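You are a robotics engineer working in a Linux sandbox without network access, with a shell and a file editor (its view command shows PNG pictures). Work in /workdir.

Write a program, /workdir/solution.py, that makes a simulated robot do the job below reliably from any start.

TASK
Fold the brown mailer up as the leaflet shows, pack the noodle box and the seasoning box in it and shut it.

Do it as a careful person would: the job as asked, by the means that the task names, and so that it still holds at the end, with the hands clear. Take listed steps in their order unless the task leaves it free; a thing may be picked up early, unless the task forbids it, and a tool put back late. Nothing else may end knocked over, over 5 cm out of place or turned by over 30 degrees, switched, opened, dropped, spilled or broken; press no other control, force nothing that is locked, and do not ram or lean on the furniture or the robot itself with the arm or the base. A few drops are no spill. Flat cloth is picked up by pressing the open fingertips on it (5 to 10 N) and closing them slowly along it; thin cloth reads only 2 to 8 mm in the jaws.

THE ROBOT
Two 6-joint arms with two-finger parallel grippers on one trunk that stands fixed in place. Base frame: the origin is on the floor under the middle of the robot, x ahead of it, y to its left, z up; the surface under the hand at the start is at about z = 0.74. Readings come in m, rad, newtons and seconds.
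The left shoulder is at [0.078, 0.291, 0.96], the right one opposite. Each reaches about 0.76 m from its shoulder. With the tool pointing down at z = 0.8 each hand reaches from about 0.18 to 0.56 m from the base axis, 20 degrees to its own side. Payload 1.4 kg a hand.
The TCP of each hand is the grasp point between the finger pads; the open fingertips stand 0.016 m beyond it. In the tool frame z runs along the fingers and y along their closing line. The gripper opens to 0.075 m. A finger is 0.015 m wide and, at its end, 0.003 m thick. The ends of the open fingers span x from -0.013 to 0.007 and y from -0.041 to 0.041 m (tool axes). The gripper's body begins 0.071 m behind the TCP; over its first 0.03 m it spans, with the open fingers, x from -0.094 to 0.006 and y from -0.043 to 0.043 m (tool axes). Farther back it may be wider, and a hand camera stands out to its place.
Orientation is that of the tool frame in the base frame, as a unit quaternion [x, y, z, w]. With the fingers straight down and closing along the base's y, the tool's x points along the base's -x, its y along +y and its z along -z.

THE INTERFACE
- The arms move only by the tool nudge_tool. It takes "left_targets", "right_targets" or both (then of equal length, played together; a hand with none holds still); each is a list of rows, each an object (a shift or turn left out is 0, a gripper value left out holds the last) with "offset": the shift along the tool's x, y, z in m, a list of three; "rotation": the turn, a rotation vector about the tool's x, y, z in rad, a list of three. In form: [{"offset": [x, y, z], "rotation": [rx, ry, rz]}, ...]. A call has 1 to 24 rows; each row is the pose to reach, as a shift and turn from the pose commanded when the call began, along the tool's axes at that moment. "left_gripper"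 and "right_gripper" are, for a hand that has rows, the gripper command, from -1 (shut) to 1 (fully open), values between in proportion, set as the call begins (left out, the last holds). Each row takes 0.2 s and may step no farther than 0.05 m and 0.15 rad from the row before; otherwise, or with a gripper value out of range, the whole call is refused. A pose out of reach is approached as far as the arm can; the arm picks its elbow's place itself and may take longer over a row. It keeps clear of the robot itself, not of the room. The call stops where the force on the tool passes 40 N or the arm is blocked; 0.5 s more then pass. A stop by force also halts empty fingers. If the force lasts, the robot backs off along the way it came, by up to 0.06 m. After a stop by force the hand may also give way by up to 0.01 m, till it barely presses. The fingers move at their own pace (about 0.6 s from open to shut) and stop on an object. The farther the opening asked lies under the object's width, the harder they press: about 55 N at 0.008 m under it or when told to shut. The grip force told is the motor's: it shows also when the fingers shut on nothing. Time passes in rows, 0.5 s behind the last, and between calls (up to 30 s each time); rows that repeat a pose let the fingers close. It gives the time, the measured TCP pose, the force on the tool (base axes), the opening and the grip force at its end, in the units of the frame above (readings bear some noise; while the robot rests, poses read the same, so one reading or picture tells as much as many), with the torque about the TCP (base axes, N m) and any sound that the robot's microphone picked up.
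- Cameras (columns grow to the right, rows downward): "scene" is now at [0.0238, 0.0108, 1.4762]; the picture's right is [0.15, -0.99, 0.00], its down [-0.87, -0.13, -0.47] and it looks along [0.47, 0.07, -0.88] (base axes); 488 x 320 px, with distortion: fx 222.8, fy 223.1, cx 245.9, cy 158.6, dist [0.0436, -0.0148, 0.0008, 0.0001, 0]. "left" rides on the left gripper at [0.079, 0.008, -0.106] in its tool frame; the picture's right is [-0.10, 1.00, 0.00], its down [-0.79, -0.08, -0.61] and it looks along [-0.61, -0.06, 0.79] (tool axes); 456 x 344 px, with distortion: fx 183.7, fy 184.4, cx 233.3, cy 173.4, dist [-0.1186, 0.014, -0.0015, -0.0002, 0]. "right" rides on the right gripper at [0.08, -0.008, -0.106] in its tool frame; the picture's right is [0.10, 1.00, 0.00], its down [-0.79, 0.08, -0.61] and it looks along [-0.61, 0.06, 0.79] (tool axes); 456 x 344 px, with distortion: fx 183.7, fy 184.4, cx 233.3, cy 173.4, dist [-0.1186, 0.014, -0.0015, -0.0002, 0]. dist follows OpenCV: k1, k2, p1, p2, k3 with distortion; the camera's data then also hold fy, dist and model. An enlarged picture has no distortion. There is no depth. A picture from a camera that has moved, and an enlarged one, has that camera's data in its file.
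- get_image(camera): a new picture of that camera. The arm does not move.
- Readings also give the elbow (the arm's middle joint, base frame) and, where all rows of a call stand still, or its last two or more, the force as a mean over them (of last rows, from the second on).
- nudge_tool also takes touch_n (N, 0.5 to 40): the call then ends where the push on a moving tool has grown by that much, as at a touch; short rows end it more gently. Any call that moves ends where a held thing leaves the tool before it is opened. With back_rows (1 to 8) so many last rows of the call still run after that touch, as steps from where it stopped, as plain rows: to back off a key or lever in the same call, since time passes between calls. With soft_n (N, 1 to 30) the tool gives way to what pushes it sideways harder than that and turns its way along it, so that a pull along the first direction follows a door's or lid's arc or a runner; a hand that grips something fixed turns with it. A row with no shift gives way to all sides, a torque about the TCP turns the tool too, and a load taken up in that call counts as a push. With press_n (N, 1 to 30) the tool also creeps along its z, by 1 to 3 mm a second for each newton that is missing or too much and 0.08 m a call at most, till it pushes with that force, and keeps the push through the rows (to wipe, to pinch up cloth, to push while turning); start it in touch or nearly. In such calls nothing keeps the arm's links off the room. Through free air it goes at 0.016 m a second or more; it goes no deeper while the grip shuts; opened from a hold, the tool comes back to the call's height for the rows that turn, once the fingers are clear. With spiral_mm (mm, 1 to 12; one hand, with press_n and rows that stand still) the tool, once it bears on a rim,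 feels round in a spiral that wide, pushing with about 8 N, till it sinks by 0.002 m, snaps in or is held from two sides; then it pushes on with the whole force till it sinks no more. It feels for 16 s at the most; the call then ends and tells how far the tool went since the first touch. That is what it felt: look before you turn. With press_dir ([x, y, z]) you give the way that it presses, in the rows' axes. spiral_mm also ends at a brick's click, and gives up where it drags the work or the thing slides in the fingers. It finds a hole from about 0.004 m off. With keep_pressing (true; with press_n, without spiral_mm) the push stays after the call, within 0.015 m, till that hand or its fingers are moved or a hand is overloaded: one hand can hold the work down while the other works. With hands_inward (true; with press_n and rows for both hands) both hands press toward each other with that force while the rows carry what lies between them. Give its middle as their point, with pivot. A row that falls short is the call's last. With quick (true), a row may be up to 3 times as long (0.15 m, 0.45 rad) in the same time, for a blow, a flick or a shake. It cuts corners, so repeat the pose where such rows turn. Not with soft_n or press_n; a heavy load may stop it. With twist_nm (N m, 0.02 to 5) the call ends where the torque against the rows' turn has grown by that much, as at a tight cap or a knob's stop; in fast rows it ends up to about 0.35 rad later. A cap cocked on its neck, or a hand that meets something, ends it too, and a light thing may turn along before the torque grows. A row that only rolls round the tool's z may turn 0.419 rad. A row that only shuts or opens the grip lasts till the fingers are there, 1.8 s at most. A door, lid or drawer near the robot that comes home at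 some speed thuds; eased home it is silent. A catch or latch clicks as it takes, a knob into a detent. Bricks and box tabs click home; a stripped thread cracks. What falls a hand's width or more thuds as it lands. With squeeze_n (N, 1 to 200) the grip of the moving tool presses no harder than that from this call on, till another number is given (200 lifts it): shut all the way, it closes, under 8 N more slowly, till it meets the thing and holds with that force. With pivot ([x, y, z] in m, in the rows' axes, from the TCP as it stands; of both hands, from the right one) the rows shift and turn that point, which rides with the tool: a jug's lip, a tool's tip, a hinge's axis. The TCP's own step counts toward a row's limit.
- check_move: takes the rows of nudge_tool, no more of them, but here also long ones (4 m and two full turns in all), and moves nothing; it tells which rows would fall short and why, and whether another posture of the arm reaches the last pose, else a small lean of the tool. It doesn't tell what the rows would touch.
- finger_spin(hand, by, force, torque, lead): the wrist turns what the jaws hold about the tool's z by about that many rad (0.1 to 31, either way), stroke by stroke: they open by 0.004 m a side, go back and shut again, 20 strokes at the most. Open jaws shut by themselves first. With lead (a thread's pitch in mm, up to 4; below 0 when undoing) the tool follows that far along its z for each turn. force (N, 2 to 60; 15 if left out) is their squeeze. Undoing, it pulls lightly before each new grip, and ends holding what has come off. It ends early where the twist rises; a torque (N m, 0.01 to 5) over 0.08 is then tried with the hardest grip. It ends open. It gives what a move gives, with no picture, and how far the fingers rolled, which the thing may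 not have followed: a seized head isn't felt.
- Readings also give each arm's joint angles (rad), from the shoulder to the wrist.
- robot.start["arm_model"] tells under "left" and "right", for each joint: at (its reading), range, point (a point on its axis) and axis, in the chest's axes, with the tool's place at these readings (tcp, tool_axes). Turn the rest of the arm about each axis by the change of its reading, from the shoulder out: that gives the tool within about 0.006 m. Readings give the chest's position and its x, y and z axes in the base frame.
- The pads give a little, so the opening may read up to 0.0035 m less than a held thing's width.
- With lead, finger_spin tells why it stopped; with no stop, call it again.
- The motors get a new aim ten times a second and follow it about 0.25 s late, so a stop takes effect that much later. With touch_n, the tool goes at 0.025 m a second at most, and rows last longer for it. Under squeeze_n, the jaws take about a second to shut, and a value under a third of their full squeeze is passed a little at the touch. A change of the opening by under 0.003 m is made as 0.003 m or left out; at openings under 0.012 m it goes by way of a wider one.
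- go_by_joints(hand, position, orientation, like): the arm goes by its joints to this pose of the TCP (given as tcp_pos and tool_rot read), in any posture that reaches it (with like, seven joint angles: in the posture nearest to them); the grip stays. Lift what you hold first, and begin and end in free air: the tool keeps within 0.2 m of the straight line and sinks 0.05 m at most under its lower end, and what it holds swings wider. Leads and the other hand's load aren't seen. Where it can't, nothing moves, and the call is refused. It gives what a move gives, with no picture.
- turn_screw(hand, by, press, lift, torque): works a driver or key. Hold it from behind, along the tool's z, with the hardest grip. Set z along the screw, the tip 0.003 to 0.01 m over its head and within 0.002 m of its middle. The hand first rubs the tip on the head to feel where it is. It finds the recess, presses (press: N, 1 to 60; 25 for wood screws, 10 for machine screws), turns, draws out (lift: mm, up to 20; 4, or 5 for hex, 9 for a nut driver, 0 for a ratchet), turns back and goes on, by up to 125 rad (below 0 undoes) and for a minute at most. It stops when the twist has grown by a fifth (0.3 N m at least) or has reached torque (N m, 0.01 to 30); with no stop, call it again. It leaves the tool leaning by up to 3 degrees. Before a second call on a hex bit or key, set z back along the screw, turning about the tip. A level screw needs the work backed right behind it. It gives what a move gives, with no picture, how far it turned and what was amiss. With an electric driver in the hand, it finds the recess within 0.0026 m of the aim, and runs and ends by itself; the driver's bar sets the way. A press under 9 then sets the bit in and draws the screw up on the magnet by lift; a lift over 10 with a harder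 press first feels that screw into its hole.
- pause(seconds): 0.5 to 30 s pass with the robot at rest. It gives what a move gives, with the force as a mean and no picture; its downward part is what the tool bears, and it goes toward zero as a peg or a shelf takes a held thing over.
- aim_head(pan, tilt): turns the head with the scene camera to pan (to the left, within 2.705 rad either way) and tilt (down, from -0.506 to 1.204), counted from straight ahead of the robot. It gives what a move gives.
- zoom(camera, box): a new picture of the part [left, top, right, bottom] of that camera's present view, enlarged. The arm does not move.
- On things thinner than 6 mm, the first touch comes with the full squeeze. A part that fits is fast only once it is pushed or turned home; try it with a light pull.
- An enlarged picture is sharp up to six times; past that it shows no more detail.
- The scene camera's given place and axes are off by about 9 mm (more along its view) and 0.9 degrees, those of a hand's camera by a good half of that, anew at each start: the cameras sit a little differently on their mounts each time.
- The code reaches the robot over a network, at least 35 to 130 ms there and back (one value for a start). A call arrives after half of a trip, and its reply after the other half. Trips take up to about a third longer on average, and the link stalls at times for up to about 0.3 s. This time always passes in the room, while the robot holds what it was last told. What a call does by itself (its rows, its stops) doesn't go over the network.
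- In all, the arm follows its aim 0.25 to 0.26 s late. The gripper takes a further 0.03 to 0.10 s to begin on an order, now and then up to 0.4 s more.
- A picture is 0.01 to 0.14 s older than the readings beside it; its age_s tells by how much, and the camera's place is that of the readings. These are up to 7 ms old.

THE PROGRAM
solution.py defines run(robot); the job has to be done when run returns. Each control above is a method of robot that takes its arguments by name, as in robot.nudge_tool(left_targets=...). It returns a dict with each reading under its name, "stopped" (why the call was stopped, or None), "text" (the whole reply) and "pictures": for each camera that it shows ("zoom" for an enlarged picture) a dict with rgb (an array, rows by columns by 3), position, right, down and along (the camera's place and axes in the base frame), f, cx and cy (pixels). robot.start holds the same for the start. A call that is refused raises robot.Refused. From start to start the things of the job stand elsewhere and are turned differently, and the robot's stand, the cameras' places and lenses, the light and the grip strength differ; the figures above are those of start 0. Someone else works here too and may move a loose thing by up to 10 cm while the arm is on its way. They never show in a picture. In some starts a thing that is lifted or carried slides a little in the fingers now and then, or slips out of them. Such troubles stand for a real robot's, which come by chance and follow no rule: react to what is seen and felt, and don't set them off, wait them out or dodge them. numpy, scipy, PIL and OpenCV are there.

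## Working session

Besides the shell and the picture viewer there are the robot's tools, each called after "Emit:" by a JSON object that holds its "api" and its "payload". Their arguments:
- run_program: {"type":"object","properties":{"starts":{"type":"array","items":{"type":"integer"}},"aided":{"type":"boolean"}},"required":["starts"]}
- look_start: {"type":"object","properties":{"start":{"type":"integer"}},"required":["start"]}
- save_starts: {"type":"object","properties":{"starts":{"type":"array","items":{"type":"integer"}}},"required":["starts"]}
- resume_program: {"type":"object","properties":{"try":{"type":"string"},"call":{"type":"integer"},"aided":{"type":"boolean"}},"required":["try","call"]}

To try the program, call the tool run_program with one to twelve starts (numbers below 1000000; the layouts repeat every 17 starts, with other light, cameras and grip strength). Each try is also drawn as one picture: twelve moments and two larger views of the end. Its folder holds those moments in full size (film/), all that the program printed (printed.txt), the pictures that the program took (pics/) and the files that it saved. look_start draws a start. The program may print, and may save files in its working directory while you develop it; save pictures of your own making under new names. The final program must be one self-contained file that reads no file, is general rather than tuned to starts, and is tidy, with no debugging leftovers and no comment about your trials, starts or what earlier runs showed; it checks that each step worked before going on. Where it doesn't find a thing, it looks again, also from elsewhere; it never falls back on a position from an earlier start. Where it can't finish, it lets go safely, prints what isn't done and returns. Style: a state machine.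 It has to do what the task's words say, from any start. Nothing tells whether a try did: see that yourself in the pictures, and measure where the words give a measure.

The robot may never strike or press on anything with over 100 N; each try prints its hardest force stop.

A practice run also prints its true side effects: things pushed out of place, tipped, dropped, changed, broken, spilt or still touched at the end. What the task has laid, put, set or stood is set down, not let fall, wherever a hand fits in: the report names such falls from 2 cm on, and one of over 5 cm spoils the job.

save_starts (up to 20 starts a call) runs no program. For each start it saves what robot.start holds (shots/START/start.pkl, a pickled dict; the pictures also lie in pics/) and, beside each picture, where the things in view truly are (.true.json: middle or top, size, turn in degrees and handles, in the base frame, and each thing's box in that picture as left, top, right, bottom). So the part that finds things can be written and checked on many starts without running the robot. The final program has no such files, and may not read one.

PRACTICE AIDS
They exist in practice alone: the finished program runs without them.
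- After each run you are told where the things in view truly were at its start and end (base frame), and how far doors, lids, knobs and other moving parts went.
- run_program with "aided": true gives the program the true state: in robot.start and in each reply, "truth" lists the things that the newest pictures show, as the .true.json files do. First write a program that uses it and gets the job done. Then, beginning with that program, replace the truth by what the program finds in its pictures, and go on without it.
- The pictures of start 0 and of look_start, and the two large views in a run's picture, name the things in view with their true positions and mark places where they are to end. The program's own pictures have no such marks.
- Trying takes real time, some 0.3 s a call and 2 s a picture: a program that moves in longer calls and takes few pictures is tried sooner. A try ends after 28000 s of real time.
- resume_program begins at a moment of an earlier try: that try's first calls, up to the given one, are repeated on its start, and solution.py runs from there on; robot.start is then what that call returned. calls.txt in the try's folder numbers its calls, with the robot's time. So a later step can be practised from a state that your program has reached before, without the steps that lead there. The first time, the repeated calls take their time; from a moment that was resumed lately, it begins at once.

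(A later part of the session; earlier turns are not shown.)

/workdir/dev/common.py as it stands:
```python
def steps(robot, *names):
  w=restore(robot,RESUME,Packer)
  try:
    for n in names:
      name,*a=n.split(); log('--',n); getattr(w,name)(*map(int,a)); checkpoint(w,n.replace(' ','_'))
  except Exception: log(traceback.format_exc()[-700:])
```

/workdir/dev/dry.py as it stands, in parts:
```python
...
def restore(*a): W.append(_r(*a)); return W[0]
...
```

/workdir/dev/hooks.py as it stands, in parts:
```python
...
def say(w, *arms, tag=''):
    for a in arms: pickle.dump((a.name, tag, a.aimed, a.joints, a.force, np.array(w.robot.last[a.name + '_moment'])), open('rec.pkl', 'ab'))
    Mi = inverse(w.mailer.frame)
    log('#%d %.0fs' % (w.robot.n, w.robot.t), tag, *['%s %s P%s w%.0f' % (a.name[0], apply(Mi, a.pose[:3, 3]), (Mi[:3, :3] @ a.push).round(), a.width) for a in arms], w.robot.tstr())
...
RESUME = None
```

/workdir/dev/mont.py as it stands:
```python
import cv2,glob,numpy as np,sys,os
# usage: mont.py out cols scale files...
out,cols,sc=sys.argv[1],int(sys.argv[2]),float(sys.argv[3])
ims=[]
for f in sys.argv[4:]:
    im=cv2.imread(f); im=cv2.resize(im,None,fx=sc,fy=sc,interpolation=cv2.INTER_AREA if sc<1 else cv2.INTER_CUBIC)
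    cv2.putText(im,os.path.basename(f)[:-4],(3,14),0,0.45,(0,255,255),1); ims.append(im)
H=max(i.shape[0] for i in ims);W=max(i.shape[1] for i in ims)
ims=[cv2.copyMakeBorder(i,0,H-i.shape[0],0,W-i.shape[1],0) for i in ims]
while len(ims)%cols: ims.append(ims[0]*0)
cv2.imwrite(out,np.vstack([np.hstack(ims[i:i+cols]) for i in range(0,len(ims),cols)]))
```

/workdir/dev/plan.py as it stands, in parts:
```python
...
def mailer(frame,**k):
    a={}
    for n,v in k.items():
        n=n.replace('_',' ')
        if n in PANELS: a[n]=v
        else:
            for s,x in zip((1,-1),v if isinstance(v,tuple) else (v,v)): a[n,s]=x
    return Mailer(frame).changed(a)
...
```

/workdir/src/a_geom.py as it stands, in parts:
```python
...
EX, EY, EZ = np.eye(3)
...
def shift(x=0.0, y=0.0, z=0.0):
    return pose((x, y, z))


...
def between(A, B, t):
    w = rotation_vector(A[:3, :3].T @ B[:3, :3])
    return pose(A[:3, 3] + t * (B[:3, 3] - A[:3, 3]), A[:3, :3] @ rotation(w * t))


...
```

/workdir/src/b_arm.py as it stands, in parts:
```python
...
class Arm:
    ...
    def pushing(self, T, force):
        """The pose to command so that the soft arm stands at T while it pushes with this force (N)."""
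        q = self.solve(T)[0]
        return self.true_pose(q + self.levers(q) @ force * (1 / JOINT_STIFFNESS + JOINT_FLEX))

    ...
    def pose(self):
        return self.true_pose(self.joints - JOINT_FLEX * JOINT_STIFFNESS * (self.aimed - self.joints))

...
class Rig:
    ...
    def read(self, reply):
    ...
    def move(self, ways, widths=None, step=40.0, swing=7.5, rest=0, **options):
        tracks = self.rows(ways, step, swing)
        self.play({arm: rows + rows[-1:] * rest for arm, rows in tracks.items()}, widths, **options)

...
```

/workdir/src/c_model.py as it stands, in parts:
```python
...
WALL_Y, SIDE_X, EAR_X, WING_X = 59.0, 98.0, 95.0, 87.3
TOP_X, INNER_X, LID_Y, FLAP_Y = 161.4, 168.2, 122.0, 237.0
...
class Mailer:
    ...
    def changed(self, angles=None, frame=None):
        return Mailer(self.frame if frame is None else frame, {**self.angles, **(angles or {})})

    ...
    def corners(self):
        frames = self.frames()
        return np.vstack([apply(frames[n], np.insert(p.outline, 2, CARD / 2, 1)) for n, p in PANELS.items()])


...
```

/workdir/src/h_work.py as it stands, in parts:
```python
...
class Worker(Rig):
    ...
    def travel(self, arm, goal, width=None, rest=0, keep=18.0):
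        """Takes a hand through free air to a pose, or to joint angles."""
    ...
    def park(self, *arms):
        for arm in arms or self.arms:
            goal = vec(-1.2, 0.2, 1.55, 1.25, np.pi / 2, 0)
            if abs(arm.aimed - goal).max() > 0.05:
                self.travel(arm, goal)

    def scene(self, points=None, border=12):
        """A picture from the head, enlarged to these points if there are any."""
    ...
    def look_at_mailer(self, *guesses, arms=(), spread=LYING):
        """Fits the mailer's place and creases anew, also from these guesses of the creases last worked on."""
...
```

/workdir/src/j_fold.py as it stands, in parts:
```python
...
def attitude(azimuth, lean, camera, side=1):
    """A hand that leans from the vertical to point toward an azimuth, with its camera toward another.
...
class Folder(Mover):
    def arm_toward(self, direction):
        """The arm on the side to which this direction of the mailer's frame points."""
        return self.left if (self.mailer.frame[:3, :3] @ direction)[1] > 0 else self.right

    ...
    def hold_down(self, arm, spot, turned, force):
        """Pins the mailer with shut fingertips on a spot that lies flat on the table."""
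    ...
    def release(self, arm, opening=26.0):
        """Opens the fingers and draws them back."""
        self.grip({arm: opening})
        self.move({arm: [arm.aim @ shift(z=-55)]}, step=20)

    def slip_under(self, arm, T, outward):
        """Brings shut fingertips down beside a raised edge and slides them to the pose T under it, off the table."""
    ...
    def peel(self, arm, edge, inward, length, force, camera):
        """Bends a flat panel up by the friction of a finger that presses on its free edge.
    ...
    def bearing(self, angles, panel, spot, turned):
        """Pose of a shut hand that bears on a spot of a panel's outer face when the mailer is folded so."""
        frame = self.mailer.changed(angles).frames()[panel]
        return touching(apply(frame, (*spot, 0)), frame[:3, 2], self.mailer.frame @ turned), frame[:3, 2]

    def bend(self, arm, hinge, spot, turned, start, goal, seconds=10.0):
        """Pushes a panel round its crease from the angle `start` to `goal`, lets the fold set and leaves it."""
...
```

```bash
cd /workdir && cat src/j_fold.py src/k_steps.py dev/hooks.py dev/common.py dev/x4.py dev/build.py dev/last.sh
```

```text
# ---------------------------------------------------------------- folding

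FINGER_END = np.array(block((-9, 6), (-3, 3), (0,)), float)
PEEL_WIDTH = 30.0


def set_angle(folded):
    """The angle to which a crease springs back after it has been held at this fold."""
    return 0.64 * folded - 7


def attitude(azimuth, lean, camera, side=1):
    """A hand that leans from the vertical to point toward an azimuth, with its camera toward another.

    The azimuths count from the mailer's x axis, or from its mirror image if `side` is -1.
    """
    pointing = vec(side * cos(azimuth) * sin(lean), sin(azimuth) * sin(lean), -cos(lean))
    return hand((0, 0, 0), pointing, vec(side * cos(camera), sin(camera), 0))


def schedule(side, *keys):
    """The attitude for each angle of a crease, from keys (angle, azimuth, lean, camera)."""
    angles, *columns = zip(*keys)
    return lambda angle: attitude(*(np.interp(angle, angles, c) for c in columns), side)


def touching(point, direction, turned):
    """Pose of a shut hand whose fingers' end meets a face at this point, going in this direction."""
    R = pose(R=turned[:3, :3])
    return pose(point - direction * (apply(R, FINGER_END) @ direction).max()) @ R


class Folder(Mover):

    def arm_toward(self, direction):
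        """The arm on the side to which this direction of the mailer's frame points."""
        return self.left if (self.mailer.frame[:3, :3] @ direction)[1] > 0 else self.right

    def approach(self, arm, T, width):
        """Goes to a pose near the mailer and makes sure that the mailer still lies there."""
        before = self.mailer.frame
        self.travel(arm, T, width, keep=10)
        self.look_at_mailer()
        far, turned = apart(before, self.mailer.frame)
        if far > 6 or turned > 3:
            raise Trouble("the mailer has been moved")

    def hold_down(self, arm, spot, turned, force):
        """Pins the mailer with shut fingertips on a spot that lies flat on the table."""
        T = self.mailer.frame @ touching(vec(*spot, CARD), -EZ, turned)
        self.approach(arm, T @ shift(z=-45), 0)
        self.move({arm: [T @ shift(z=-8), T, arm.pushing(shift(z=-2) @ T, -force * EZ)]}, step=10, rest=1)
        say(self, arm, tag="hold")
        if abs(arm.pose[2, 3] - T[2, 3]) > 7 or arm.push[2] > -force / 2:
            raise Trouble("the %s hand does not bear on the card" % arm.name)

    def pinch(self, arm, grasp, opening=26.0):
        """Takes an upright panel between the fingers; `grasp` is the hand's pose in the mailer's frame."""
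        self.approach(arm, self.mailer.frame @ grasp @ shift(z=-55), opening)
        T = self.mailer.frame @ grasp
        self.move({arm: [T @ shift(z=-45), T]}, step=15, rest=1)
        self.grip({arm: 0})
        say(self, arm, tag="pinch")

    def let_go(self, arm):
        """Lifts fingertips off the card that they pin."""
        T = shift(z=14) @ arm.pose
        self.move({arm: [arm.pose, T]}, step=7, rest=1)
        self.move({arm: [T @ shift(z=-45)]})
        say(self, arm, tag="let go")

    def release(self, arm, opening=26.0):
        """Opens the fingers and draws them back."""
        self.grip({arm: opening})
        self.move({arm: [arm.aim @ shift(z=-55)]}, step=20)

    def slip_under(self, arm, T, outward):
        """Brings shut fingertips down beside a raised edge and slides them to the pose T under it, off the table."""
        T = shift(z=max(0, TABLE + 8 - T[2, 3])) @ T
        self.travel(arm, pose(32 * outward + 25 * EZ) @ T, 0)
        self.move({arm: [pose(30 * outward + 4 * EZ) @ T]}, step=12, rest=1)
        say(self, arm, tag="beside %.1f" % (T[2, 3] - TABLE + 4))
        sunk = np.clip(T[2, 3] + 4 - arm.pose[2, 3], 0, 8)
        self.move({arm: [pose(22 * outward + sunk * EZ) @ T, pose(sunk * EZ) @ T]}, step=8)
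        say(self, arm, tag="under")

    def peel(self, arm, edge, inward, length, force, camera):
        """Bends a flat panel up by the friction of a finger that presses on its free edge.

        `inward` is the azimuth from the edge to the crease, `force` what it takes to break the crease.
        """
        frame = self.mailer.frame
        turned, edge = pose(R=frame[:3, :3]) @ attitude(inward, 4, camera), apply(frame, (*edge, 0))
        inward = frame[:3, :3] @ vec(cos(inward), sin(inward), 0)
        radial = 2.7 * force

        def finger_at(along, height):
            return pose(edge + (along + PEEL_WIDTH / 2) * inward + (height + 1) * EZ) @ turned

        self.travel(arm, finger_at(-14, 35), PEEL_WIDTH)
        self.move({arm: [finger_at(-14, 8), arm.pushing(finger_at(-14, -3), -5 * EZ),
                         arm.pushing(finger_at(-2, -3), (radial + 1) * inward - 4 * EZ)]}, step=8, rest=1)
        say(self, arm, tag="edge")
        way = []
        for a in range(5, 61, 5):
            across = force * min(1, a / 20)
            push = (radial * cos(a) + across * sin(a)) * inward + (across * cos(a) - radial * sin(a)) * EZ
            way.append(arm.pushing(finger_at(length * (1 - cos(a)) - 2, length * sin(a)), push))
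        self.move({arm: way}, step=9, rest=1)
        say(self, arm, tag="peeled")
        top = length * sin(60)
        self.move({arm: [finger_at(length / 2, top + 2), finger_at(-12, top + 8), finger_at(-20, top + 28)]}, step=12)

    def bearing(self, angles, panel, spot, turned):
        """Pose of a shut hand that bears on a spot of a panel's outer face when the mailer is folded so."""
        frame = self.mailer.changed(angles).frames()[panel]
        return touching(apply(frame, (*spot, 0)), frame[:3, 2], self.mailer.frame @ turned), frame[:3, 2]

    def bend(self, arm, hinge, spot, turned, start, goal, seconds=10.0):
        """Pushes a panel round its crease from the angle `start` to `goal`, lets the fold set and leaves it."""
        way = []
        for angle in np.linspace(start, goal, int((goal - start) / 9) + 2):
            T, normal = self.bearing({hinge: angle}, hinge, spot, turned(angle))
            way.append(arm.pushing(T, 2.0 * min(1, (angle - start) / 30) * normal))
        self.move({arm: way}, step=12, rest=2)
        for _ in range(2):
            short = (T[:3, 3] - arm.pose[:3, 3]) @ normal
            say(self, arm, tag="bend %s %.0f short %.1f" % (hinge, goal, short))
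            if short < 1.0:
                break
            self.move({arm: [pose(min(short, 4) * normal) @ arm.aim]}, rest=1)
        self.read(self.robot.pause(seconds=seconds))
        say(self, arm, tag="held")
        back = np.linspace(goal, set_angle(goal) - 16, 7)
        self.move({arm: [self.bearing({hinge: a}, hinge, spot, turned(a))[0] for a in back]}, step=15)
        self.mailer = self.mailer.changed({hinge: set_angle(goal)})

    def look_at_crease(self, hinge, top=110):
        self.look_at_mailer(*[{hinge: a} for a in range(0, top, 22) if abs(a - self.mailer.angles[hinge]) > 11])
        return self.mailer.angles[hinge]


# ---------------------------------------------------------------- the leaflet's steps

class Packer(Folder):

    @property
    def far(self):
        """The end of the mailer's x axis that points away from the robot, while its lid lies to a side."""
        return 1 if self.mailer.frame[0, 0] > 0 else -1

    def lift_flap(self):
        """Bends the tuck flap a little, so that a finger gets under the lid."""
        holder, worker = self.arm_toward(-EY), self.arm_toward(EY)
        self.hold_down(holder, (0, 195), attitude(90, 45, 180, self.far), 20)
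        self.peel(worker, (0, 293.6), 270, 56.6, 5.2, 90 + 90 * self.far)
        self.let_go(holder)
        self.mailer = self.mailer.changed({"flap": 24})
        self.park()
        self.look_at_crease("flap", 40)

    def lift_front(self):
        holder, worker = self.arm_toward(EY), self.arm_toward(-EY)
        self.hold_down(holder, (30 * self.far, 0), attitude(270, 45, 180, self.far), 20)
        self.peel(worker, (30 * self.far, -121), 90, 62, 5.3, 90 + 90 * self.far)
        self.let_go(holder)
        self.mailer = self.mailer.changed({"front": 24})
        self.park()
        self.look_at_crease("front", 40)

    def fold_back(self):
        holder, worker = self.arm_toward(-EY), self.arm_toward(EY)
        self.hold_down(holder, (0, -32), attitude(90, 58, 180, self.far), 15)
        outward = self.mailer.frame[:3, 1]
        if self.mailer.angles["back"] < 40:
            start, flap = self.mailer.angles["back"], self.mailer.angles["flap"]

            def under_flap(back, lid, flap):
                angles = {"back": back, "lid": lid, "flap": flap}
                return self.bearing(angles, "flap", (0, 275), attitude(270, 55, 180, self.far))

            self.slip_under(worker, under_flap(start, 0, flap - 6)[0], outward)
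            way = [under_flap(a, 12 * min(1, (a - start) / 24), flap + 5 * min(1, (a - start) / 24))
                   for a in (start + 4, start + 8, *np.linspace(start + 12, 104, 13))]
            self.move({worker: [worker.pushing(T, normal) for T, normal in way]}, step=20, rest=1)
            say(self, worker, tag="raise")
            self.read(self.robot.pause(seconds=5))
            self.move({worker: [under_flap(a, lid, flap)[0] for a, lid in ((92, 9), (80, 5), (68, 2), (56, 0), (44, 0))]},
                      step=25)
            self.mailer = self.mailer.changed({"back": 54})
            if self.look_at_crease("back") < 40:
                raise Trouble("the back wall does not come up")
        turned = schedule(self.far, (95, 270, 65, 180), (140, 270, 35, 180))
        start = self.mailer.angles["back"] - 10
        T = self.bearing({"back": start}, "back", (0, 108), turned(start))[0]
        self.travel(worker, pose(80 * outward + 5 * EZ) @ T, 0, keep=8)
        self.bend(worker, "back", (0, 108), turned, start, 145)
        self.move({worker: [pose(60 * outward + 10 * EZ) @ worker.pose]})
        self.let_go(holder)
        self.park()
        self.look_at_crease("back")

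    def fold_front(self):
        holder, worker = self.arm_toward(EY), self.arm_toward(-EY)
        self.hold_down(holder, (-35 * self.far, 20), attitude(8, 35, 180, self.far), 12)
        outward, spot = -self.mailer.frame[:3, 1], (30 * self.far, -106)
        turned = schedule(self.far, (95, 90, 55, 180), (145, 90, 42, 180))
        start = self.mailer.angles["front"]
        self.slip_under(worker, self.bearing({"front": start - 6}, "front", spot, turned(start))[0], outward)
        self.bend(worker, "front", spot, turned, start + 4, 145)
        self.move({worker: [pose(40 * outward + 40 * EZ) @ worker.pose]})
        self.let_go(holder)
        self.park()
        self.look_at_crease("front")

    def front_grasp(self, x, lean, side):
        """A hand that pinches the front wall and leans toward this end of it."""
        wall = inverse(self.mailer.frame) @ self.mailer.frames()["front"]
        return pose(apply(wall, (x * side, -98, CARD / 2))) @ attitude(180, lean, 0, side)

    def face_front(self):
        """Turns the mailer by its front wall so that this faces the robot."""
        arm, grasp = self.arm_toward(EY), self.front_grasp(35, 20, -self.far)
        self.pinch(arm, grasp)
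        goal = placed(380, 0, -90)
        self.move({arm: [T @ grasp for T in line(self.mailer.frame, goal)]}, step=20, swing=5, rest=2)
        say(self, arm, tag="turned")
        self.release(arm)
        self.mailer = self.mailer.changed(frame=goal)
        self.park(arm)
        self.look_at_mailer(spread=LYING * 2)

    def fold_ears(self, side):
        worker, holder = self.arm_toward(side * EX), self.arm_toward(-side * EX)
        self.pinch(holder, self.front_grasp(62, 30, -side))
        ears = {("back ear", side): (83, schedule(side, (20, 193, 49, 285), (135, 120, 47, 263))),
                ("front ear", side): (-83, schedule(side, (20, 163, 40, 217), (135, 178, 38, 195)))}
        for ear, (y, turned) in ears.items():
            self.look_at_mailer()
            spot, start = (137 * side, y), self.mailer.angles[ear] - 14
            T = self.bearing({ear: start}, ear, spot, turned(start))[0]
            self.travel(worker, T @ shift(z=-40), 0, keep=8)
            self.bend(worker, ear, spot, turned, start, 138)
            self.move({worker: [worker.pose @ shift(z=-60)]})
            self.look_at_crease(ear)
        self.park(worker)
        self.release(holder)
        self.park(holder)
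        self.look_at_mailer()

# ======== development hooks (not part of the final program)
import pickle, time, sys, base64, zlib, traceback
np.set_printoptions(precision=1, suppress=True, linewidth=220)
_LOG = open('log.txt', 'a')
def log(*a): print(*a, file=_LOG, flush=True)
SHORT = {'front wall': 'F', 'back wall': 'B', 'lid': 'Lid', 'tuck flap': 'T'}
LONG = {'front wall': 'front', 'back wall': 'back', 'lid': 'lid', 'tuck flap': 'flap'}
for _s, _g in (('left', -1), ('right', 1)):
    for _n, _k, _l in (('front ear', 'fe', 'front ear'), ('back ear', 'be', 'back ear'), ('outer wall', 'o', 'outer'), ('wall top', 't', 'top'), ('inner wall', 'i', 'inner'), ('lid wing', 'w', 'wing')):
        SHORT[_s + ' ' + _n] = _s[0].upper() + _k; LONG[_s + ' ' + _n] = (_l, _g)
class Spy:
    def __init__(s, robot, n=0):
        s._r = robot; s.start = robot.start; s.Refused = robot.Refused; s.n = n; s.T = {}; s.t = 0; s.angles = {}; s.note(robot.start)
    def note(s, r):
        t = r.get('truth') or []
        if 'left_moment' in r: s.last = r
        s.now = {x['name']: x for x in (t['things'] if isinstance(t, dict) else t)}; s.T.update(s.now); s.t = r.get('time_s', s.t)
        s.angles.update({LONG[n[13:]]: x['now'] for n, x in s.now.items() if 'now' in x and n[13:] in LONG})
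    def __getattr__(s, name):
        def f(**k):
            r = getattr(s._r, name)(**k); s.n += 1; s.note(r)
            x = ' | '.join(l for l in r['text'].split('\n') if l and not l.startswith(('time_s', 'left_', 'right_', 'chest', 'head pan')) and 'joints allow' not in l and 'stops so far' not in l)
            if x and name in ('nudge_tool', 'pause'): log('   !! #%d' % s.n, x[:260])
            return r
        return f
    def tstr(s):
        m = s.now.get('brown mailer')
        o = '' if not m else 'M%s y%s t%s ' % ([int(round(v * 1000)) for v in m['centre']], m['yaw'], m.get('tilt'))
        return o + ' '.join('%s=%.0f' % (SHORT[n[13:]], t['now']) for n, t in sorted(s.now.items()) if 'now' in t and n[13:] in SHORT and abs(t['now']) > 0.9)
def say(w, *arms, tag=''):
    for a in arms: pickle.dump((a.name, tag, a.aimed, a.joints, a.force, np.array(w.robot.last[a.name + '_moment'])), open('rec.pkl', 'ab'))
    Mi = inverse(w.mailer.frame)
    log('#%d %.0fs' % (w.robot.n, w.robot.t), tag, *['%s %s P%s w%.0f' % (a.name[0], apply(Mi, a.pose[:3, 3]), (Mi[:3, :3] @ a.push).round(), a.width) for a in arms], w.robot.tstr())
def seen_log(w, f, loose):
    R = {v: SHORT[k] for k, v in LONG.items()}; m = w.robot.now.get('brown mailer'); T = f.mailer.frame
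    off = '' if not m else 'off%s %.1f' % ((T[:2, 3] - 1000 * np.array(m['centre'][:2])).round(), wrap(yaw_of(T) - m['yaw']))
    log('   look#%d %.2f n%d' % (w.robot.n, f.share, f.count), off, ' '.join('%s=%.0f/%.0f' % (R[h], f.mailer.angles[h], w.robot.angles.get(h, 0)) for h in HINGES if abs(f.mailer.angles[h] - w.robot.angles.get(h, 0)) > 2.5 or loose.get(h, 0) > 5))
def keep_look(w, pictures, guesses, spread):
    P = [dict(rgb=p.rgb, eye=p.eye, f=p.focus[0], fy=p.focus[1], cx=p.centre[0], cy=p.centre[1], dist=p.lens, covered=p.covered) for p in pictures]
    pickle.dump((w.robot.n, P, w.mailer.frame, w.mailer.angles, guesses, spread, dict(w.robot.angles), w.robot.now.get('brown mailer')), open('looks.pkl', 'ab'))
_CL = {}
def _enc(o, memo):
    if type(o).__name__ in _CL and not isinstance(o, type):
        if id(o) not in memo:
            memo[id(o)] = d = {'__c': type(o).__name__}; d['v'] = {k: _enc(v, memo) for k, v in vars(o).items() if k not in ('robot', 'shots')}
        return memo[id(o)]
    if isinstance(o, dict): return {k: _enc(v, memo) for k, v in o.items()}
    if isinstance(o, (list, tuple)): return type(o)(_enc(v, memo) for v in o)
    return o
def _dec(o, memo):
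    if isinstance(o, dict) and '__c' in o:
        if id(o) not in memo:
            memo[id(o)] = x = object.__new__(_CL[o['__c']]); x.__dict__.update({k: _dec(v, memo) for k, v in o['v'].items()})
        return memo[id(o)]
    if isinstance(o, dict): return {k: _dec(v, memo) for k, v in o.items()}
    if isinstance(o, (list, tuple)): return type(o)(_dec(v, memo) for v in o)
    return o
def _classes(): _CL.update({k: v for k, v in globals().items() if isinstance(v, type) and k in ('Worker', 'Mover', 'Job', 'Folder', 'Packer', 'Arm', 'Mailer', 'Sighting', 'Box')})
def checkpoint(w, name):
    w.heard = ''; _classes(); pickle.dump((w.robot.n, w.robot.angles, _enc(w, {})), open('ck_%s.pkl' % name, 'wb')); log('== checkpoint', name, 'call', w.robot.n, 't %.0f' % w.robot.t, w.robot.tstr())
def restore(robot, blob, cls):
    _classes(); n, ang, e = pickle.loads(zlib.decompress(base64.b64decode(blob))); e['__c'] = cls.__name__; w = _dec(e, {}); w.robot = Spy(robot, n); w.robot.angles = {**ang, **w.robot.angles}; w.heard = ''; return w
RESUME = None
def steps(robot, *names):
  w=restore(robot,RESUME,Packer)
  try:
    for n in names:
      name,*a=n.split(); log('--',n); getattr(w,name)(*map(int,a)); checkpoint(w,n.replace(' ','_'))
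  except Exception: log(traceback.format_exc()[-700:])
def run(robot): steps(robot,'lift_flap','lift_front','fold_back','fold_front','face_front','fold_ears 1','fold_ears -1')
# build.py EXPERIMENT [checkpoint.pkl]
import sys,glob,base64,zlib,pickle
s=''.join(open(f).read() for f in sorted(glob.glob('/workdir/src/*.py')))+open('/workdir/dev/hooks.py').read()
if len(sys.argv)>2:
    b=open(sys.argv[2],'rb').read(); s+='RESUME = %r\n'%base64.b64encode(zlib.compress(b)).decode(); print('resume at call',pickle.loads(b)[0])
s+=open('/workdir/dev/common.py').read()+open('/workdir/dev/%s.py'%sys.argv[1]).read()
compile(s,'solution.py','exec'); open('/workdir/solution.py','w').write(s)
cd /workdir; d=$(ls -d runs/* | tail -1); echo $d; cat $d/log.txt; grep -A8 Traceback $d/printed.txt | tail -3; python3 dev/mont.py /tmp/m1.png ${1:-2} ${2:-1} $d/pics/*zoom.png 2>/dev/null
```

```bash
cd /workdir && cat dev/plan.py dev/load.py dev/dry.py dev/x2.py && ls runs | tail -20
```

```text
exec(open('/workdir/dev/load.py').read())
from scipy.optimize import minimize
ARMS={1:Arm('right'),-1:Arm('left')}
def att(az,lean,cam,s=1):
    "pointing azimuth, lean, camera azimuth in the mailer frame, mirrored for s=-1"
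    return hand((0,0,0),vec(s*cos(az)*sin(lean),sin(az)*sin(lean),-cos(lean)),vec(s*cos(cam),sin(cam),0))
def mailer(frame,**k):
    a={}
    for n,v in k.items():
        n=n.replace('_',' ')
        if n in PANELS: a[n]=v
        else:
            for s,x in zip((1,-1),v if isinstance(v,tuple) else (v,v)): a[n,s]=x
    return Mailer(frame).changed(a)
def gaps(arm,T,width,m,touch=(),others=(),far=605):
    "margin(deg), gap of cards, gap of touched cards beyond the fingertip, table/trunk, other arm"
    q,mg=arm.solve(T); S=arm_solids(arm,q,width)
    P=mailer_points(m,but=touch); g1=min(s.distance(F,P) for s,F in S)
    g2=99
    if touch:
        P=mailer_points(m,but=[n for n in NAMES if n not in touch]); loc=apply(inverse(T),P); P=P[loc[:,2]<-12]
        if len(P): g2=min(s.distance(F,P) for s,F in S)
    body=[x for i,x in enumerate(S) if i not in (0,2)]
    g3=Room([],far).gap(body)
    g4=99
    for O in others:
        sk=np.vstack([apply(F,s.skin) for s,F in O]); g4=min(g4,min(s.distance(F,sk) for s,F in S))
        sk=np.vstack([apply(F,s.skin) for s,F in S]); g4=min(g4,min(s.distance(F,sk) for s,F in O))
    return vec(np.degrees(mg),g1,g2,g3,g4)
def sol(arm,T,width=0): return arm_solids(arm,arm.solve(T)[0],width)
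def draw(items,m,out='/tmp/a.png'):
    "items: list of solids lists; three orthographic views"
    ims=[]
    for (a,b,sa,sb,ca,cb) in ((1,0,-1,-1,0,380),(1,2,-1,-1,0,900),(0,2,1,-1,380,900)):
        im=np.full((460,460,3),255,np.uint8); f=lambda P:(np.c_[sa*(P[:,a]-ca),sb*(P[:,b]-cb)]*0.85+230).round().astype(np.int32)
        fr=m.frames()
        for n,p in PANELS.items(): cv2.polylines(im,[f(apply(fr[n],np.insert(p.outline,2,1.5,1)))],True,(20,80,160),1,cv2.LINE_AA)
        for S,c in zip(items,[(200,0,0),(0,140,0),(0,0,0),(160,0,160)]*3):
            for s,F in S: cv2.polylines(im,[cv2.convexHull(f(apply(F,s.corners)))],True,c,1,cv2.LINE_AA)
        ims.append(im)
    return np.hstack(ims)
import glob,pickle,json,sys,os,time
for f in sorted(glob.glob('/workdir/src/*.py')): exec(compile(open(f).read(),f,'exec'))
np.set_printoptions(precision=2,suppress=True,linewidth=200)
def overlay(pic,m=None,scale=2,mask=True):
    im=cv2.resize(pic.rgb[:,:,::-1],None,fx=scale,fy=scale,interpolation=cv2.INTER_CUBIC).copy()
    if mask:
        cs,_=cv2.findContours(cv2.resize(pic.covered,None,fx=scale,fy=scale),cv2.RETR_LIST,cv2.CHAIN_APPROX_NONE); cv2.drawContours(im,cs,-1,(255,255,0),1)
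    if m is not None:
        e=Edges(m,pic)
        for p,r in zip(e.pixels,e.rim): cv2.circle(im,tuple(((p+.5)*scale-.5).round().astype(int)),1,(0,0,255) if r else (0,255,0),-1)
    return im
def grid(ims,cols,out='/tmp/a.png'):
    h=max(i.shape[0] for i in ims);w=max(i.shape[1] for i in ims)
    ims=[cv2.copyMakeBorder(i,0,h-i.shape[0],0,w-i.shape[1],cv2.BORDER_CONSTANT) for i in ims]
    while len(ims)%cols: ims.append(np.zeros_like(ims[0]))
    cv2.imwrite(out,np.vstack([np.hstack(ims[i:i+cols]) for i in range(0,len(ims),cols)]))
class Fake:
    def __init__(s,i): s.start=pickle.load(open(f'/workdir/shots/{i}/start.pkl','rb'))
def true_things(i):
    T={}
    for f in glob.glob(f'/workdir/shots/{i}/pics/*.true.json'):
        for t in json.load(open(f))['things']: T[t['name']]=t
    return T
_cwd=os.getcwd(); os.chdir('/tmp'); exec(open('/workdir/dev/hooks.py').read()); os.chdir(_cwd)
def log(*a): print(*a)
def loadck(f):
    _classes(); n,ang,e=pickle.load(open(f,'rb')); return _dec(e,{})
def runpic(f):
    d=json.load(open(f[:-4]+'.json')); d={k:np.array(v) if isinstance(v,list) else v for k,v in d.items()}; d['rgb']=cv2.imread(f)[:,:,::-1].copy(); return d
np.set_printoptions(precision=2)
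# dry run of solution.py: ideal arms, no pictures
import os,sys,types; os.chdir('/tmp'); G={}; exec(compile(open('/workdir/solution.py').read(),'solution.py','exec'),G); np=G['np']
G['log']=print; G['say']=lambda *a,**k:None; G['checkpoint']=lambda *a:None
n=[0,0]
def play(s,tracks,widths=None,**o):
    n[0]+=1; n[1]+=max(map(len,tracks.values()))
    for a,r in tracks.items(): a.aimed=a.joints=r[-1]
    for a,w in (widths or {}).items(): a.width=max(w,3.0) if 'squeeze_n' not in o else 52.0
G['Rig'].play=play; G['Rig'].read=lambda s,r:None
G['Arm'].push=property(lambda s:np.array([0,0,-20.]))
G['Arm'].pushing=lambda s,T,f:T
G['Worker'].look_at_mailer=lambda s,*a,**k:None
G['Worker'].look_at_box=lambda s,n:s.boxes[n]
G['Worker'].hand_picture=lambda s,a:None
G['find_box']=lambda name,*a,**k:W[0].boxes[name]
W=[]; _r=G['restore']
def restore(*a): W.append(_r(*a)); return W[0]
G['restore']=restore
class R:
    start={}; Refused=Exception
    def __getattr__(s,n): return lambda **k:{'text':''}
G['run'](R()); print('calls',n[0],'rows',n[1])
def rep(w,tag): log('#%d %.0fs'%(w.robot.n,w.robot.t),tag,w.mailer.frame[:2,3],'%.1f'%yaw_of(w.mailer.frame),{n[0]:(b.frame[:2,3].round().tolist(),round(yaw_of(b.frame))) for n,b in w.boxes.items()},w.robot.tstr())
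def run(robot):
  w=Mover(Spy(robot)); t0=time.time()
  try:
    w.move({a:[shift(z=max(0,930-a.pose[2,3])+1)@a.pose] for a in w.arms})
    w.park(); w.robot.aim_head(pan=0,tilt=1.1)
    w.search_mailer(Mailer(np.eye(4))); w.survey()
    for n in BOX_SIZES: w.look_at_box(n)
    ms=w.learn_errors(5); w.survey(); rep(w,'cal'); log(w.near_edge,w.right_end,w.left_end,w.far_limit,len(w.sightings))
    checkpoint(w,'cal')
    w.make_room(); rep(w,'room'); checkpoint(w,'room')
    w.slide_blank(); rep(w,'slid')
    ms=w.learn_errors(9); rep(w,'cal2'); log(len(w.sightings),ms[:8],np.linalg.norm(ms[8:].reshape(-1,6),axis=1))
    for n in BOX_SIZES: w.look_at_box(n)
    checkpoint(w,'flat')
  except Exception: log(traceback.format_exc())
  log(time.time()-t0,time.process_time())
018_start12
018_start8
019_start1
019_start10
019_start14
020_start0
020_start1
020_start10
020_start14
020_start3
020_start4
021_start0
022_start0
023_start0
024_start0
025_start0
026_start0
027_start0
028_start0
029_start0
```

View /workdir/start0/pics/000_scene.png

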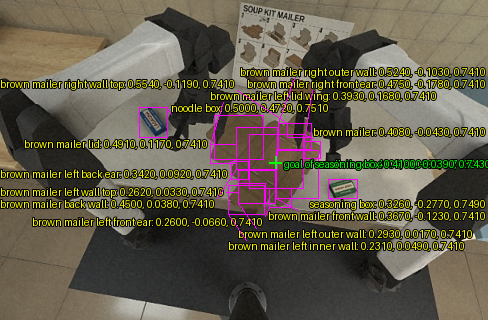

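```bash
cd /workdir && ls runs/029_start0 runs/029_start0/pics | head -80; tail -22 runs/029_start0/log.txt
```

```text
runs/029_start0:
calls.txt
ck_face_front.pkl
ck_fold_back.pkl
ck_fold_ears_-1.pkl
ck_fold_ears_1.pkl
ck_fold_front.pkl
ck_lift_flap.pkl
ck_lift_front.pkl
film
film.png
log.txt
pics
printed.txt
rec.pkl
solution.py

runs/029_start0/pics:
143_zoom.json
143_zoom.png
146_zoom.json
146_zoom.png
159_zoom.json
159_zoom.png
162_zoom.json
162_zoom.png
174_zoom.json
174_zoom.png
176_zoom.json
176_zoom.png
186_zoom.json
186_zoom.png
200_zoom.json
200_zoom.png
203_zoom.json
203_zoom.png
220_zoom.json
220_zoom.png
224_zoom.json
224_zoom.png
231_zoom.json
231_zoom.png
234_zoom.json
234_zoom.png
237_zoom.json
237_zoom.png
244_zoom.json
244_zoom.png
245_zoom.json
245_zoom.png
252_zoom.json
252_zoom.png
257_zoom.json
257_zoom.png
259_zoom.json
259_zoom.png
262_zoom.json
262_zoom.png
269_zoom.json
269_zoom.png
270_zoom.json
270_zoom.png
277_zoom.json
277_zoom.png
282_zoom.json
282_zoom.png
#199 451s bend ('back ear', 1) 138 short -0.4 r [64.9 31.2 31.4] P[ 2. -1.  4.] w0 M[369, -12, 741] y-89.0 t0 B=74 F=89 Rbe=133
#200 462s held r [64.4 31.8 32.5] P[ 3. -2.  6.] w0 M[369, -11, 741] y-89.0 t0 B=74 F=89 Rbe=133
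   look#203 0.92 n255 off[2. 1.] 0.0 Rbe=78/79
   look#204 0.91 n251 off[3. 1.] 0.0 
#206 473s bend ('front ear', 1) 138 short -3.4 r [ 66.9 -29.5  29.1] P[-1. -0. -2.] w0 M[373, -10, 742] y-88.0 t0 B=74 F=89 Lbe=-8 Rbe=79 Rfe=146
#207 484s held r [ 66.8 -30.   29. ] P[-1. -0. -1.] w0 M[373, -10, 742] y-88.0 t0 B=74 F=89 Lbe=-8 Rbe=79 Rfe=146
   look#210 0.95 n245 off[3. 1.] -0.1 Rfe=-3/87
   look#215 0.92 n347 off[3. 1.] 0.0 Rfe=-3/87
== checkpoint fold_ears_1 call 215 t 498 M[373, -9, 741] y-89.0 t0 
-- fold_ears -1
   look#217 0.93 n287 off[3. 1.] -0.0 Rfe=-3/87
#219 508s pinch r [ 59.8 -64.   42.1] P[-0.  0. -2.] w3 M[368, -7, 741] y-88.0 t0 B=74 F=90 Rbe=78 Rfe=87 T=24
   look#220 0.95 n275 off[3. 1.] -0.4 F=87/90 Rfe=-2/87
#222 518s bend ('back ear', -1) 138 short -0.9 l [-65.   34.8  34.2] P[ 1.  2. -1.] w0 M[368, -7, 741] y-88.0 t0 B=73 F=89 Lbe=135 Lw=1 Rbe=78 Rfe=87
#223 528s held l [-65.   35.2  34.3] P[ 1.  2. -1.] w0 M[368, -7, 741] y-88.0 t0 B=72 F=89 Lbe=135 Lw=1 Rbe=78 Rfe=87
   look#226 0.90 n252 off[3. 1.] -0.6 Rfe=-2/87 Lbe=79/80
   look#227 0.91 n255 off[3. 2.] -0.6 Rfe=-2/87
#229 539s bend ('front ear', -1) 138 short -2.8 l [-67.  -28.7  27.9] P[-0. -1. -0.] w0 M[372, -8, 742] y-89.0 t0 B=72 F=89 Lbe=80 Lfe=144 Lw=1 Rbe=78 Rfe=87
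#230 550s held l [-66.9 -29.3  27.4] P[-1. -1.  0.] w0 M[371, -8, 741] y-89.0 t0 B=72 F=89 Lbe=80 Lfe=145 Lw=1 Rbe=78 Rfe=87
   look#233 0.89 n224 off[3. 1.] -0.4 Rfe=-2/87 Lfe=44/86
   look#238 0.94 n334 off[3. 2.] -0.6 Rfe=-2/87 Lfe=44/86
== checkpoint fold_ears_-1 call 238 t 565 M[372, -9, 741] y-88.0 t0 
```

```bash
cd /workdir && python3 dev/mont.py /tmp/m1.png 2 1.3 runs/029_start0/pics/282_zoom.png runs/029_start0/pics/244_zoom.png; ls start0/pics; ls runs/*/pics | grep -c . 
```

```text
000_left.json
000_left.png
000_right.json
000_right.png
000_scene.json
000_scene.png
1800
```

View /tmp/m1.png

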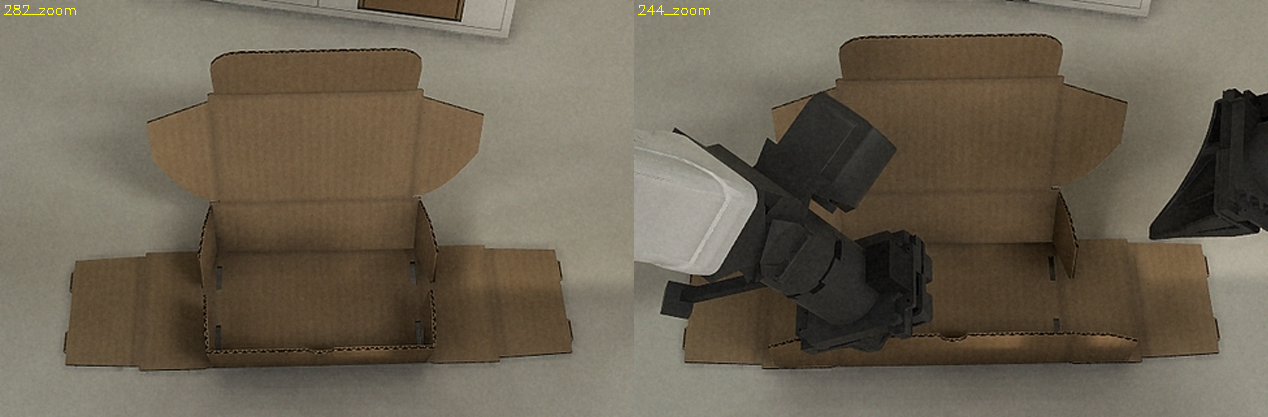

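```bash
cd /workdir && cat >> src/k_steps.py <<'EOF'

    def hold_for_side(self, side):
        self.hold_down(self.arm_toward(-side * EX), (-35 * side, -8), attitude(20, 30, 195, side), 18)

    def look_at_side(self, side, *guesses):
        """Fits a side wall from guesses (outer crease, the two upper creases together)."""
        self.look_at_mailer(*[side_angles(side, *guess) for guess in guesses])
        angles = self.mailer.angles
        return angles["outer", side], angles["top", side] + angles["inner", side]

    def lift_side(self, side):
        worker = self.arm_toward(side * EX)
        self.hold_for_side(side)
        self.peel(worker, (228 * side, -5), 90 + 90 * side, 60, 3.4, 270)
        self.park(worker)
        self.look_at_side(side, (0, 25), (20, 0), (15, 20))

    def raise_side(self, side):
        worker, frame = self.arm_toward(side * EX), self.mailer.frame
        outward, turned = side * frame[:3, 0], attitude(180, 55, 270, side)

        def under(angle, radius):
            return self.bearing({("outer", side): angle}, ("outer", side), (side * (SIDE_X + radius), -5), turned)

        self.travel(worker, pose(40 * outward + 30 * EZ) @ under(0, 125)[0], 0)
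        self.slip_under(worker, under(0, 110)[0], outward)
        way = [under(*key) for key in ((5, 95), (8, 82), (16, 72), (26, 63), (36, 56), (46, 52), (56, 52))]
        self.move({worker: [worker.pushing(T, 2 * normal) for T, normal in way]}, step=10)
        say(self, worker, tag="raised")
        self.bend(worker, ("outer", side), (side * (SIDE_X + 52), -5), lambda angle: turned, 60, 96, 6)
        self.move({worker: [pose(50 * outward + 10 * EZ) @ worker.pose]})
        self.park(worker)
        self.look_at_side(side, (50, 25), (35, 25), (50, 0), (60, 45))

    def roll_side(self, side):
        worker, frame = self.arm_toward(side * EX), self.mailer.frame
        outward, turned, opening = side * frame[:3, 0], attitude(90, 30, 270), 52.0
        outer, upper = self.mailer.angles["outer", side], self.mailer.angles["top", side] + self.mailer.angles["inner", side]

        def on_inner(outer, upper):
            T, normal = self.bearing(side_angles(side, outer, upper), ("inner", side), (side * (INNER_X + 42), 0), turned)
            return pose(opening / 2 * outward) @ T, normal

        self.travel(worker, pose(22 * outward) @ on_inner(outer, upper)[0], opening, keep=8)
        keys = [np.linspace((outer, upper), (90, 45), 5), np.linspace((90, 60), (90, 90), 3), np.linspace((90, 105), (90, 130), 3)]
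        for key in keys:
            self.move({worker: [worker.pushing(T, 2.5 * normal) for T, normal in (on_inner(*k) for k in key)]}, step=12, rest=1)
            say(self, worker, tag="roll %s" % key[-1])
            self.scene(self.mailer.corners())
        start, end = worker.aim, frame @ shift(95 * side, 0, 18) @ turned
        for k in range(1, 7):
            self.move({worker: [between(start, end, k / 6)]}, {worker: opening * (1 - k / 6)}, rest=1, squeeze_n=25)
            say(self, worker, tag="close")
        self.scene(self.mailer.corners())
        self.release(worker)
        self.mailer = self.mailer.changed(side_angles(side, 90, 180))
        self.park(worker)
        self.look_at_side(side, (90, 180), (80, 150), (70, 110))
        say(self, worker, tag="rolled")
EOF
python3 - <<'EOF'
import re
s=open('/workdir/src/k_steps.py').read()
s=s.replace('''class Packer(Folder):
''','''def side_angles(side, outer, upper):
    """A side wall's creases, with the fold `upper` shared by the two along its top."""
    return {("outer", side): outer, ("top", side): upper / 2, ("inner", side): upper / 2}


class Packer(Folder):
''')
open('/workdir/src/k_steps.py','w').write(s)
s=open('/workdir/dev/common.py').read()
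s=s.replace("  w=restore(robot,RESUME,Packer)\n","  w=restore(robot,RESUME,Packer)\n  if fix: w.mailer=w.mailer.changed(fix)\n").replace("def steps(robot, *names):","def steps(robot, *names, fix=None):")
open('/workdir/dev/common.py','w').write(s)
EOF
cat > dev/x6.py <<'EOF'
def run(robot): steps(robot,'lift_side 1','raise_side 1','roll_side 1',fix={('front ear',1):87,('front ear',-1):86})
EOF
python3 dev/build.py x6 runs/029_start0/ck_fold_ears_-1.pkl && python3 dev/dry.py
```

```text
resume at call 238
-- lift_side 1
-- raise_side 1
-- roll_side 1
Traceback (most recent call last):
  File "solution.py", line 1674, in steps
    name,*a=n.split(); log('--',n); getattr(w,name)(*map(int,a)); checkpoint(w,n.replace(' ','_'))
                                    ~~~~~~~~~~~~~~~^^^^^^^^^^^^^
  File "solution.py", line 1593, in roll_side
    self.scene(self.mailer.corners())
    ~~~~~~~~~~^^^^^^^^^^^^^^^^^^^^^^^
  File "solution.py", line 1013, in scene
    data = self.robot.zoom(camera="scene", box=box)["pictures"]["zoom"]
           ~~~~~~~~~~~~~~~~~~~~~~~~~~~~~~~~~~~~~~~~^^^^^^^^^^^^
KeyError: 'pictures'

calls 18 rows 173
```

```bash
cd /workdir && sed -i "s/^G\['Worker'\].hand_picture=lambda s,a:None/G['Worker'].hand_picture=lambda s,a:None; G['Worker'].scene=lambda s,*a,**k:None/" dev/dry.py && python3 dev/dry.py; wc -l src/*.py | tail -1
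```

```text
-- lift_side 1
-- raise_side 1
-- roll_side 1
calls 29 rows 220
 1603 total
```

Emit:
{"api": "resume_program", "payload": {"try": "029_start0", "call": 238, "aided": true}}

```text
start 0: the program ran to its end; ended at 636 s after 36 calls; force stops 0; side effects: kit box is still touched; kit box right roll is still touched; kit box right inner is still touched; picture: runs/030_start0/film.png
truly, at the start (base frame, m): brown mailer middle [0.408, -0.043, 0.741], turned -27.0 degrees; noodle box middle [0.5, 0.472, 0.751], turned 47.0 degrees; brown mailer inside top [0.41, -0.039, 0.743], turned -27.0 degrees; seasoning box middle [0.326, -0.277, 0.749], turned 115.0 degrees; brown mailer front wall middle [0.367, -0.123, 0.741], turned to 0.0 degrees (shut 90.0, open 0.0); brown mailer left front ear middle [0.26, -0.066, 0.741], turned to -0.0 degrees (shut 90.0, open 0.0); brown mailer left outer wall middle [0.293, 0.017, 0.741], turned to -0.0 degrees (shut 90.0, open 0.0); brown mailer left back ear middle [0.342, 0.092, 0.741], turned to 0.0 degrees (shut 90.0, open 0.0); brown mailer left lid wing middle [0.393, 0.168, 0.741], turned to 0.0 degrees (shut 90.0, open 0.0); brown mailer left wall top middle [0.262, 0.033, 0.741], turned to -0.0 degrees (shut 90.0, open 0.0); brown mailer left inner wall middle [0.231, 0.049, 0.741], turned to -0.0 degrees (shut 90.0, open 0.0); brown mailer right front ear middle [0.475, -0.178, 0.741], turned to -0.0 degrees (shut 90.0, open 0.0); brown mailer back wall middle [0.45, 0.038, 0.741], turned to -0.0 degrees (shut 90.0, open 0.0); brown mailer right outer wall middle [0.524, -0.103, 0.741], turned to -0.0 degrees (shut 90.0, open 0.0); brown mailer lid middle [0.491, 0.117, 0.741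], turned to -0.0 degrees (shut 90.0, open 0.0); brown mailer right wall top middle [0.554, -0.119, 0.741], turned to 0.0 degrees (shut 90.0, open 0.0)
truly, at the end (base frame, m): brown mailer middle [0.368, -0.011, 0.741], turned -91.0 degrees; noodle box middle [0.464, 0.47, 0.751], turned 1.0 degrees; brown mailer inside top [0.372, -0.011, 0.743], turned -91.0 degrees; seasoning box middle [0.32, -0.453, 0.749], turned 180.0 degrees; brown mailer right wall top middle [0.366, -0.114, 0.808], turned to 20.0 degrees (shut 90.0, open 0.0); brown mailer right inner wall middle [0.366, -0.083, 0.802], turned to 91.7 degrees (shut 90.0, open 0.0); brown mailer right front ear middle [0.327, -0.106, 0.776], turned to 88.3 degrees (shut 90.0, open 0.0); brown mailer right outer wall middle [0.366, -0.112, 0.773], turned to 85.2 degrees (shut 90.0, open 0.0); brown mailer left front ear middle [0.331, 0.087, 0.776], turned to 85.8 degrees (shut 90.0, open 0.0); brown mailer front wall middle [0.303, -0.01, 0.772], turned to 78.8 degrees (shut 90.0, open 0.0); brown mailer left back ear middle [0.411, 0.088, 0.777], turned to 79.7 degrees (shut 90.0, open 0.0); brown mailer left outer wall middle [0.37, 0.119, 0.742], turned to 0.7 degrees (shut 90.0, open 0.0); brown mailer back wall middle [0.434, -0.012, 0.772], turned to 75.9 degrees (shut 90.0, open 0.0); brown mailer right lid wing middle [0.454, -0.123, 0.859], turned to 0.1 degrees (shut 90.0, open 0.0); brown mailer left wall top middle [0.371, 0.154, 0.742], turned to -0.0 degrees (shut 90.0, open 0.0); brown mailer lid middle [0.456, -0.013, 0.858], turned to -0.0 degrees (shut 90.0, open 0.0)
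truly, parts that move: brown mailer front wall turns from 90 (shut) to 0 (open) degrees: 0 at the start, 0 to 133.2 on the way, 78.8 at the end; brown mailer left front ear turns from 90 (shut) to 0 (open) degrees: -0 at the start, -0 to 144.6 on the way, 85.8 at the end; brown mailer left outer wall turns from 90 (shut) to 0 (open) degrees: -0 at the start, -0 to 2.2 on the way, 0.7 at the end; brown mailer left back ear turns from 90 (shut) to 0 (open) degrees: 0 at the start, -20.6 to 134.8 on the way, 79.7 at the end; brown mailer left lid wing turns from 90 (shut) to 0 (open) degrees: 0 at the start, 0 to 1.4 on the way, 1 at the end; brown mailer left wall top turns from 90 (shut) to 0 (open) degrees: -0 at the start, -0.1 to -0 on the way, -0 at the end; brown mailer left inner wall turns from 90 (shut) to 0 (open) degrees: -0 at the start, -0 to -0 on the way, -0 at the end; brown mailer right front ear turns from 90 (shut) to 0 (open) degrees: -0 at the start, -0.1 to 146.2 on the way, 88.3 at the end
```

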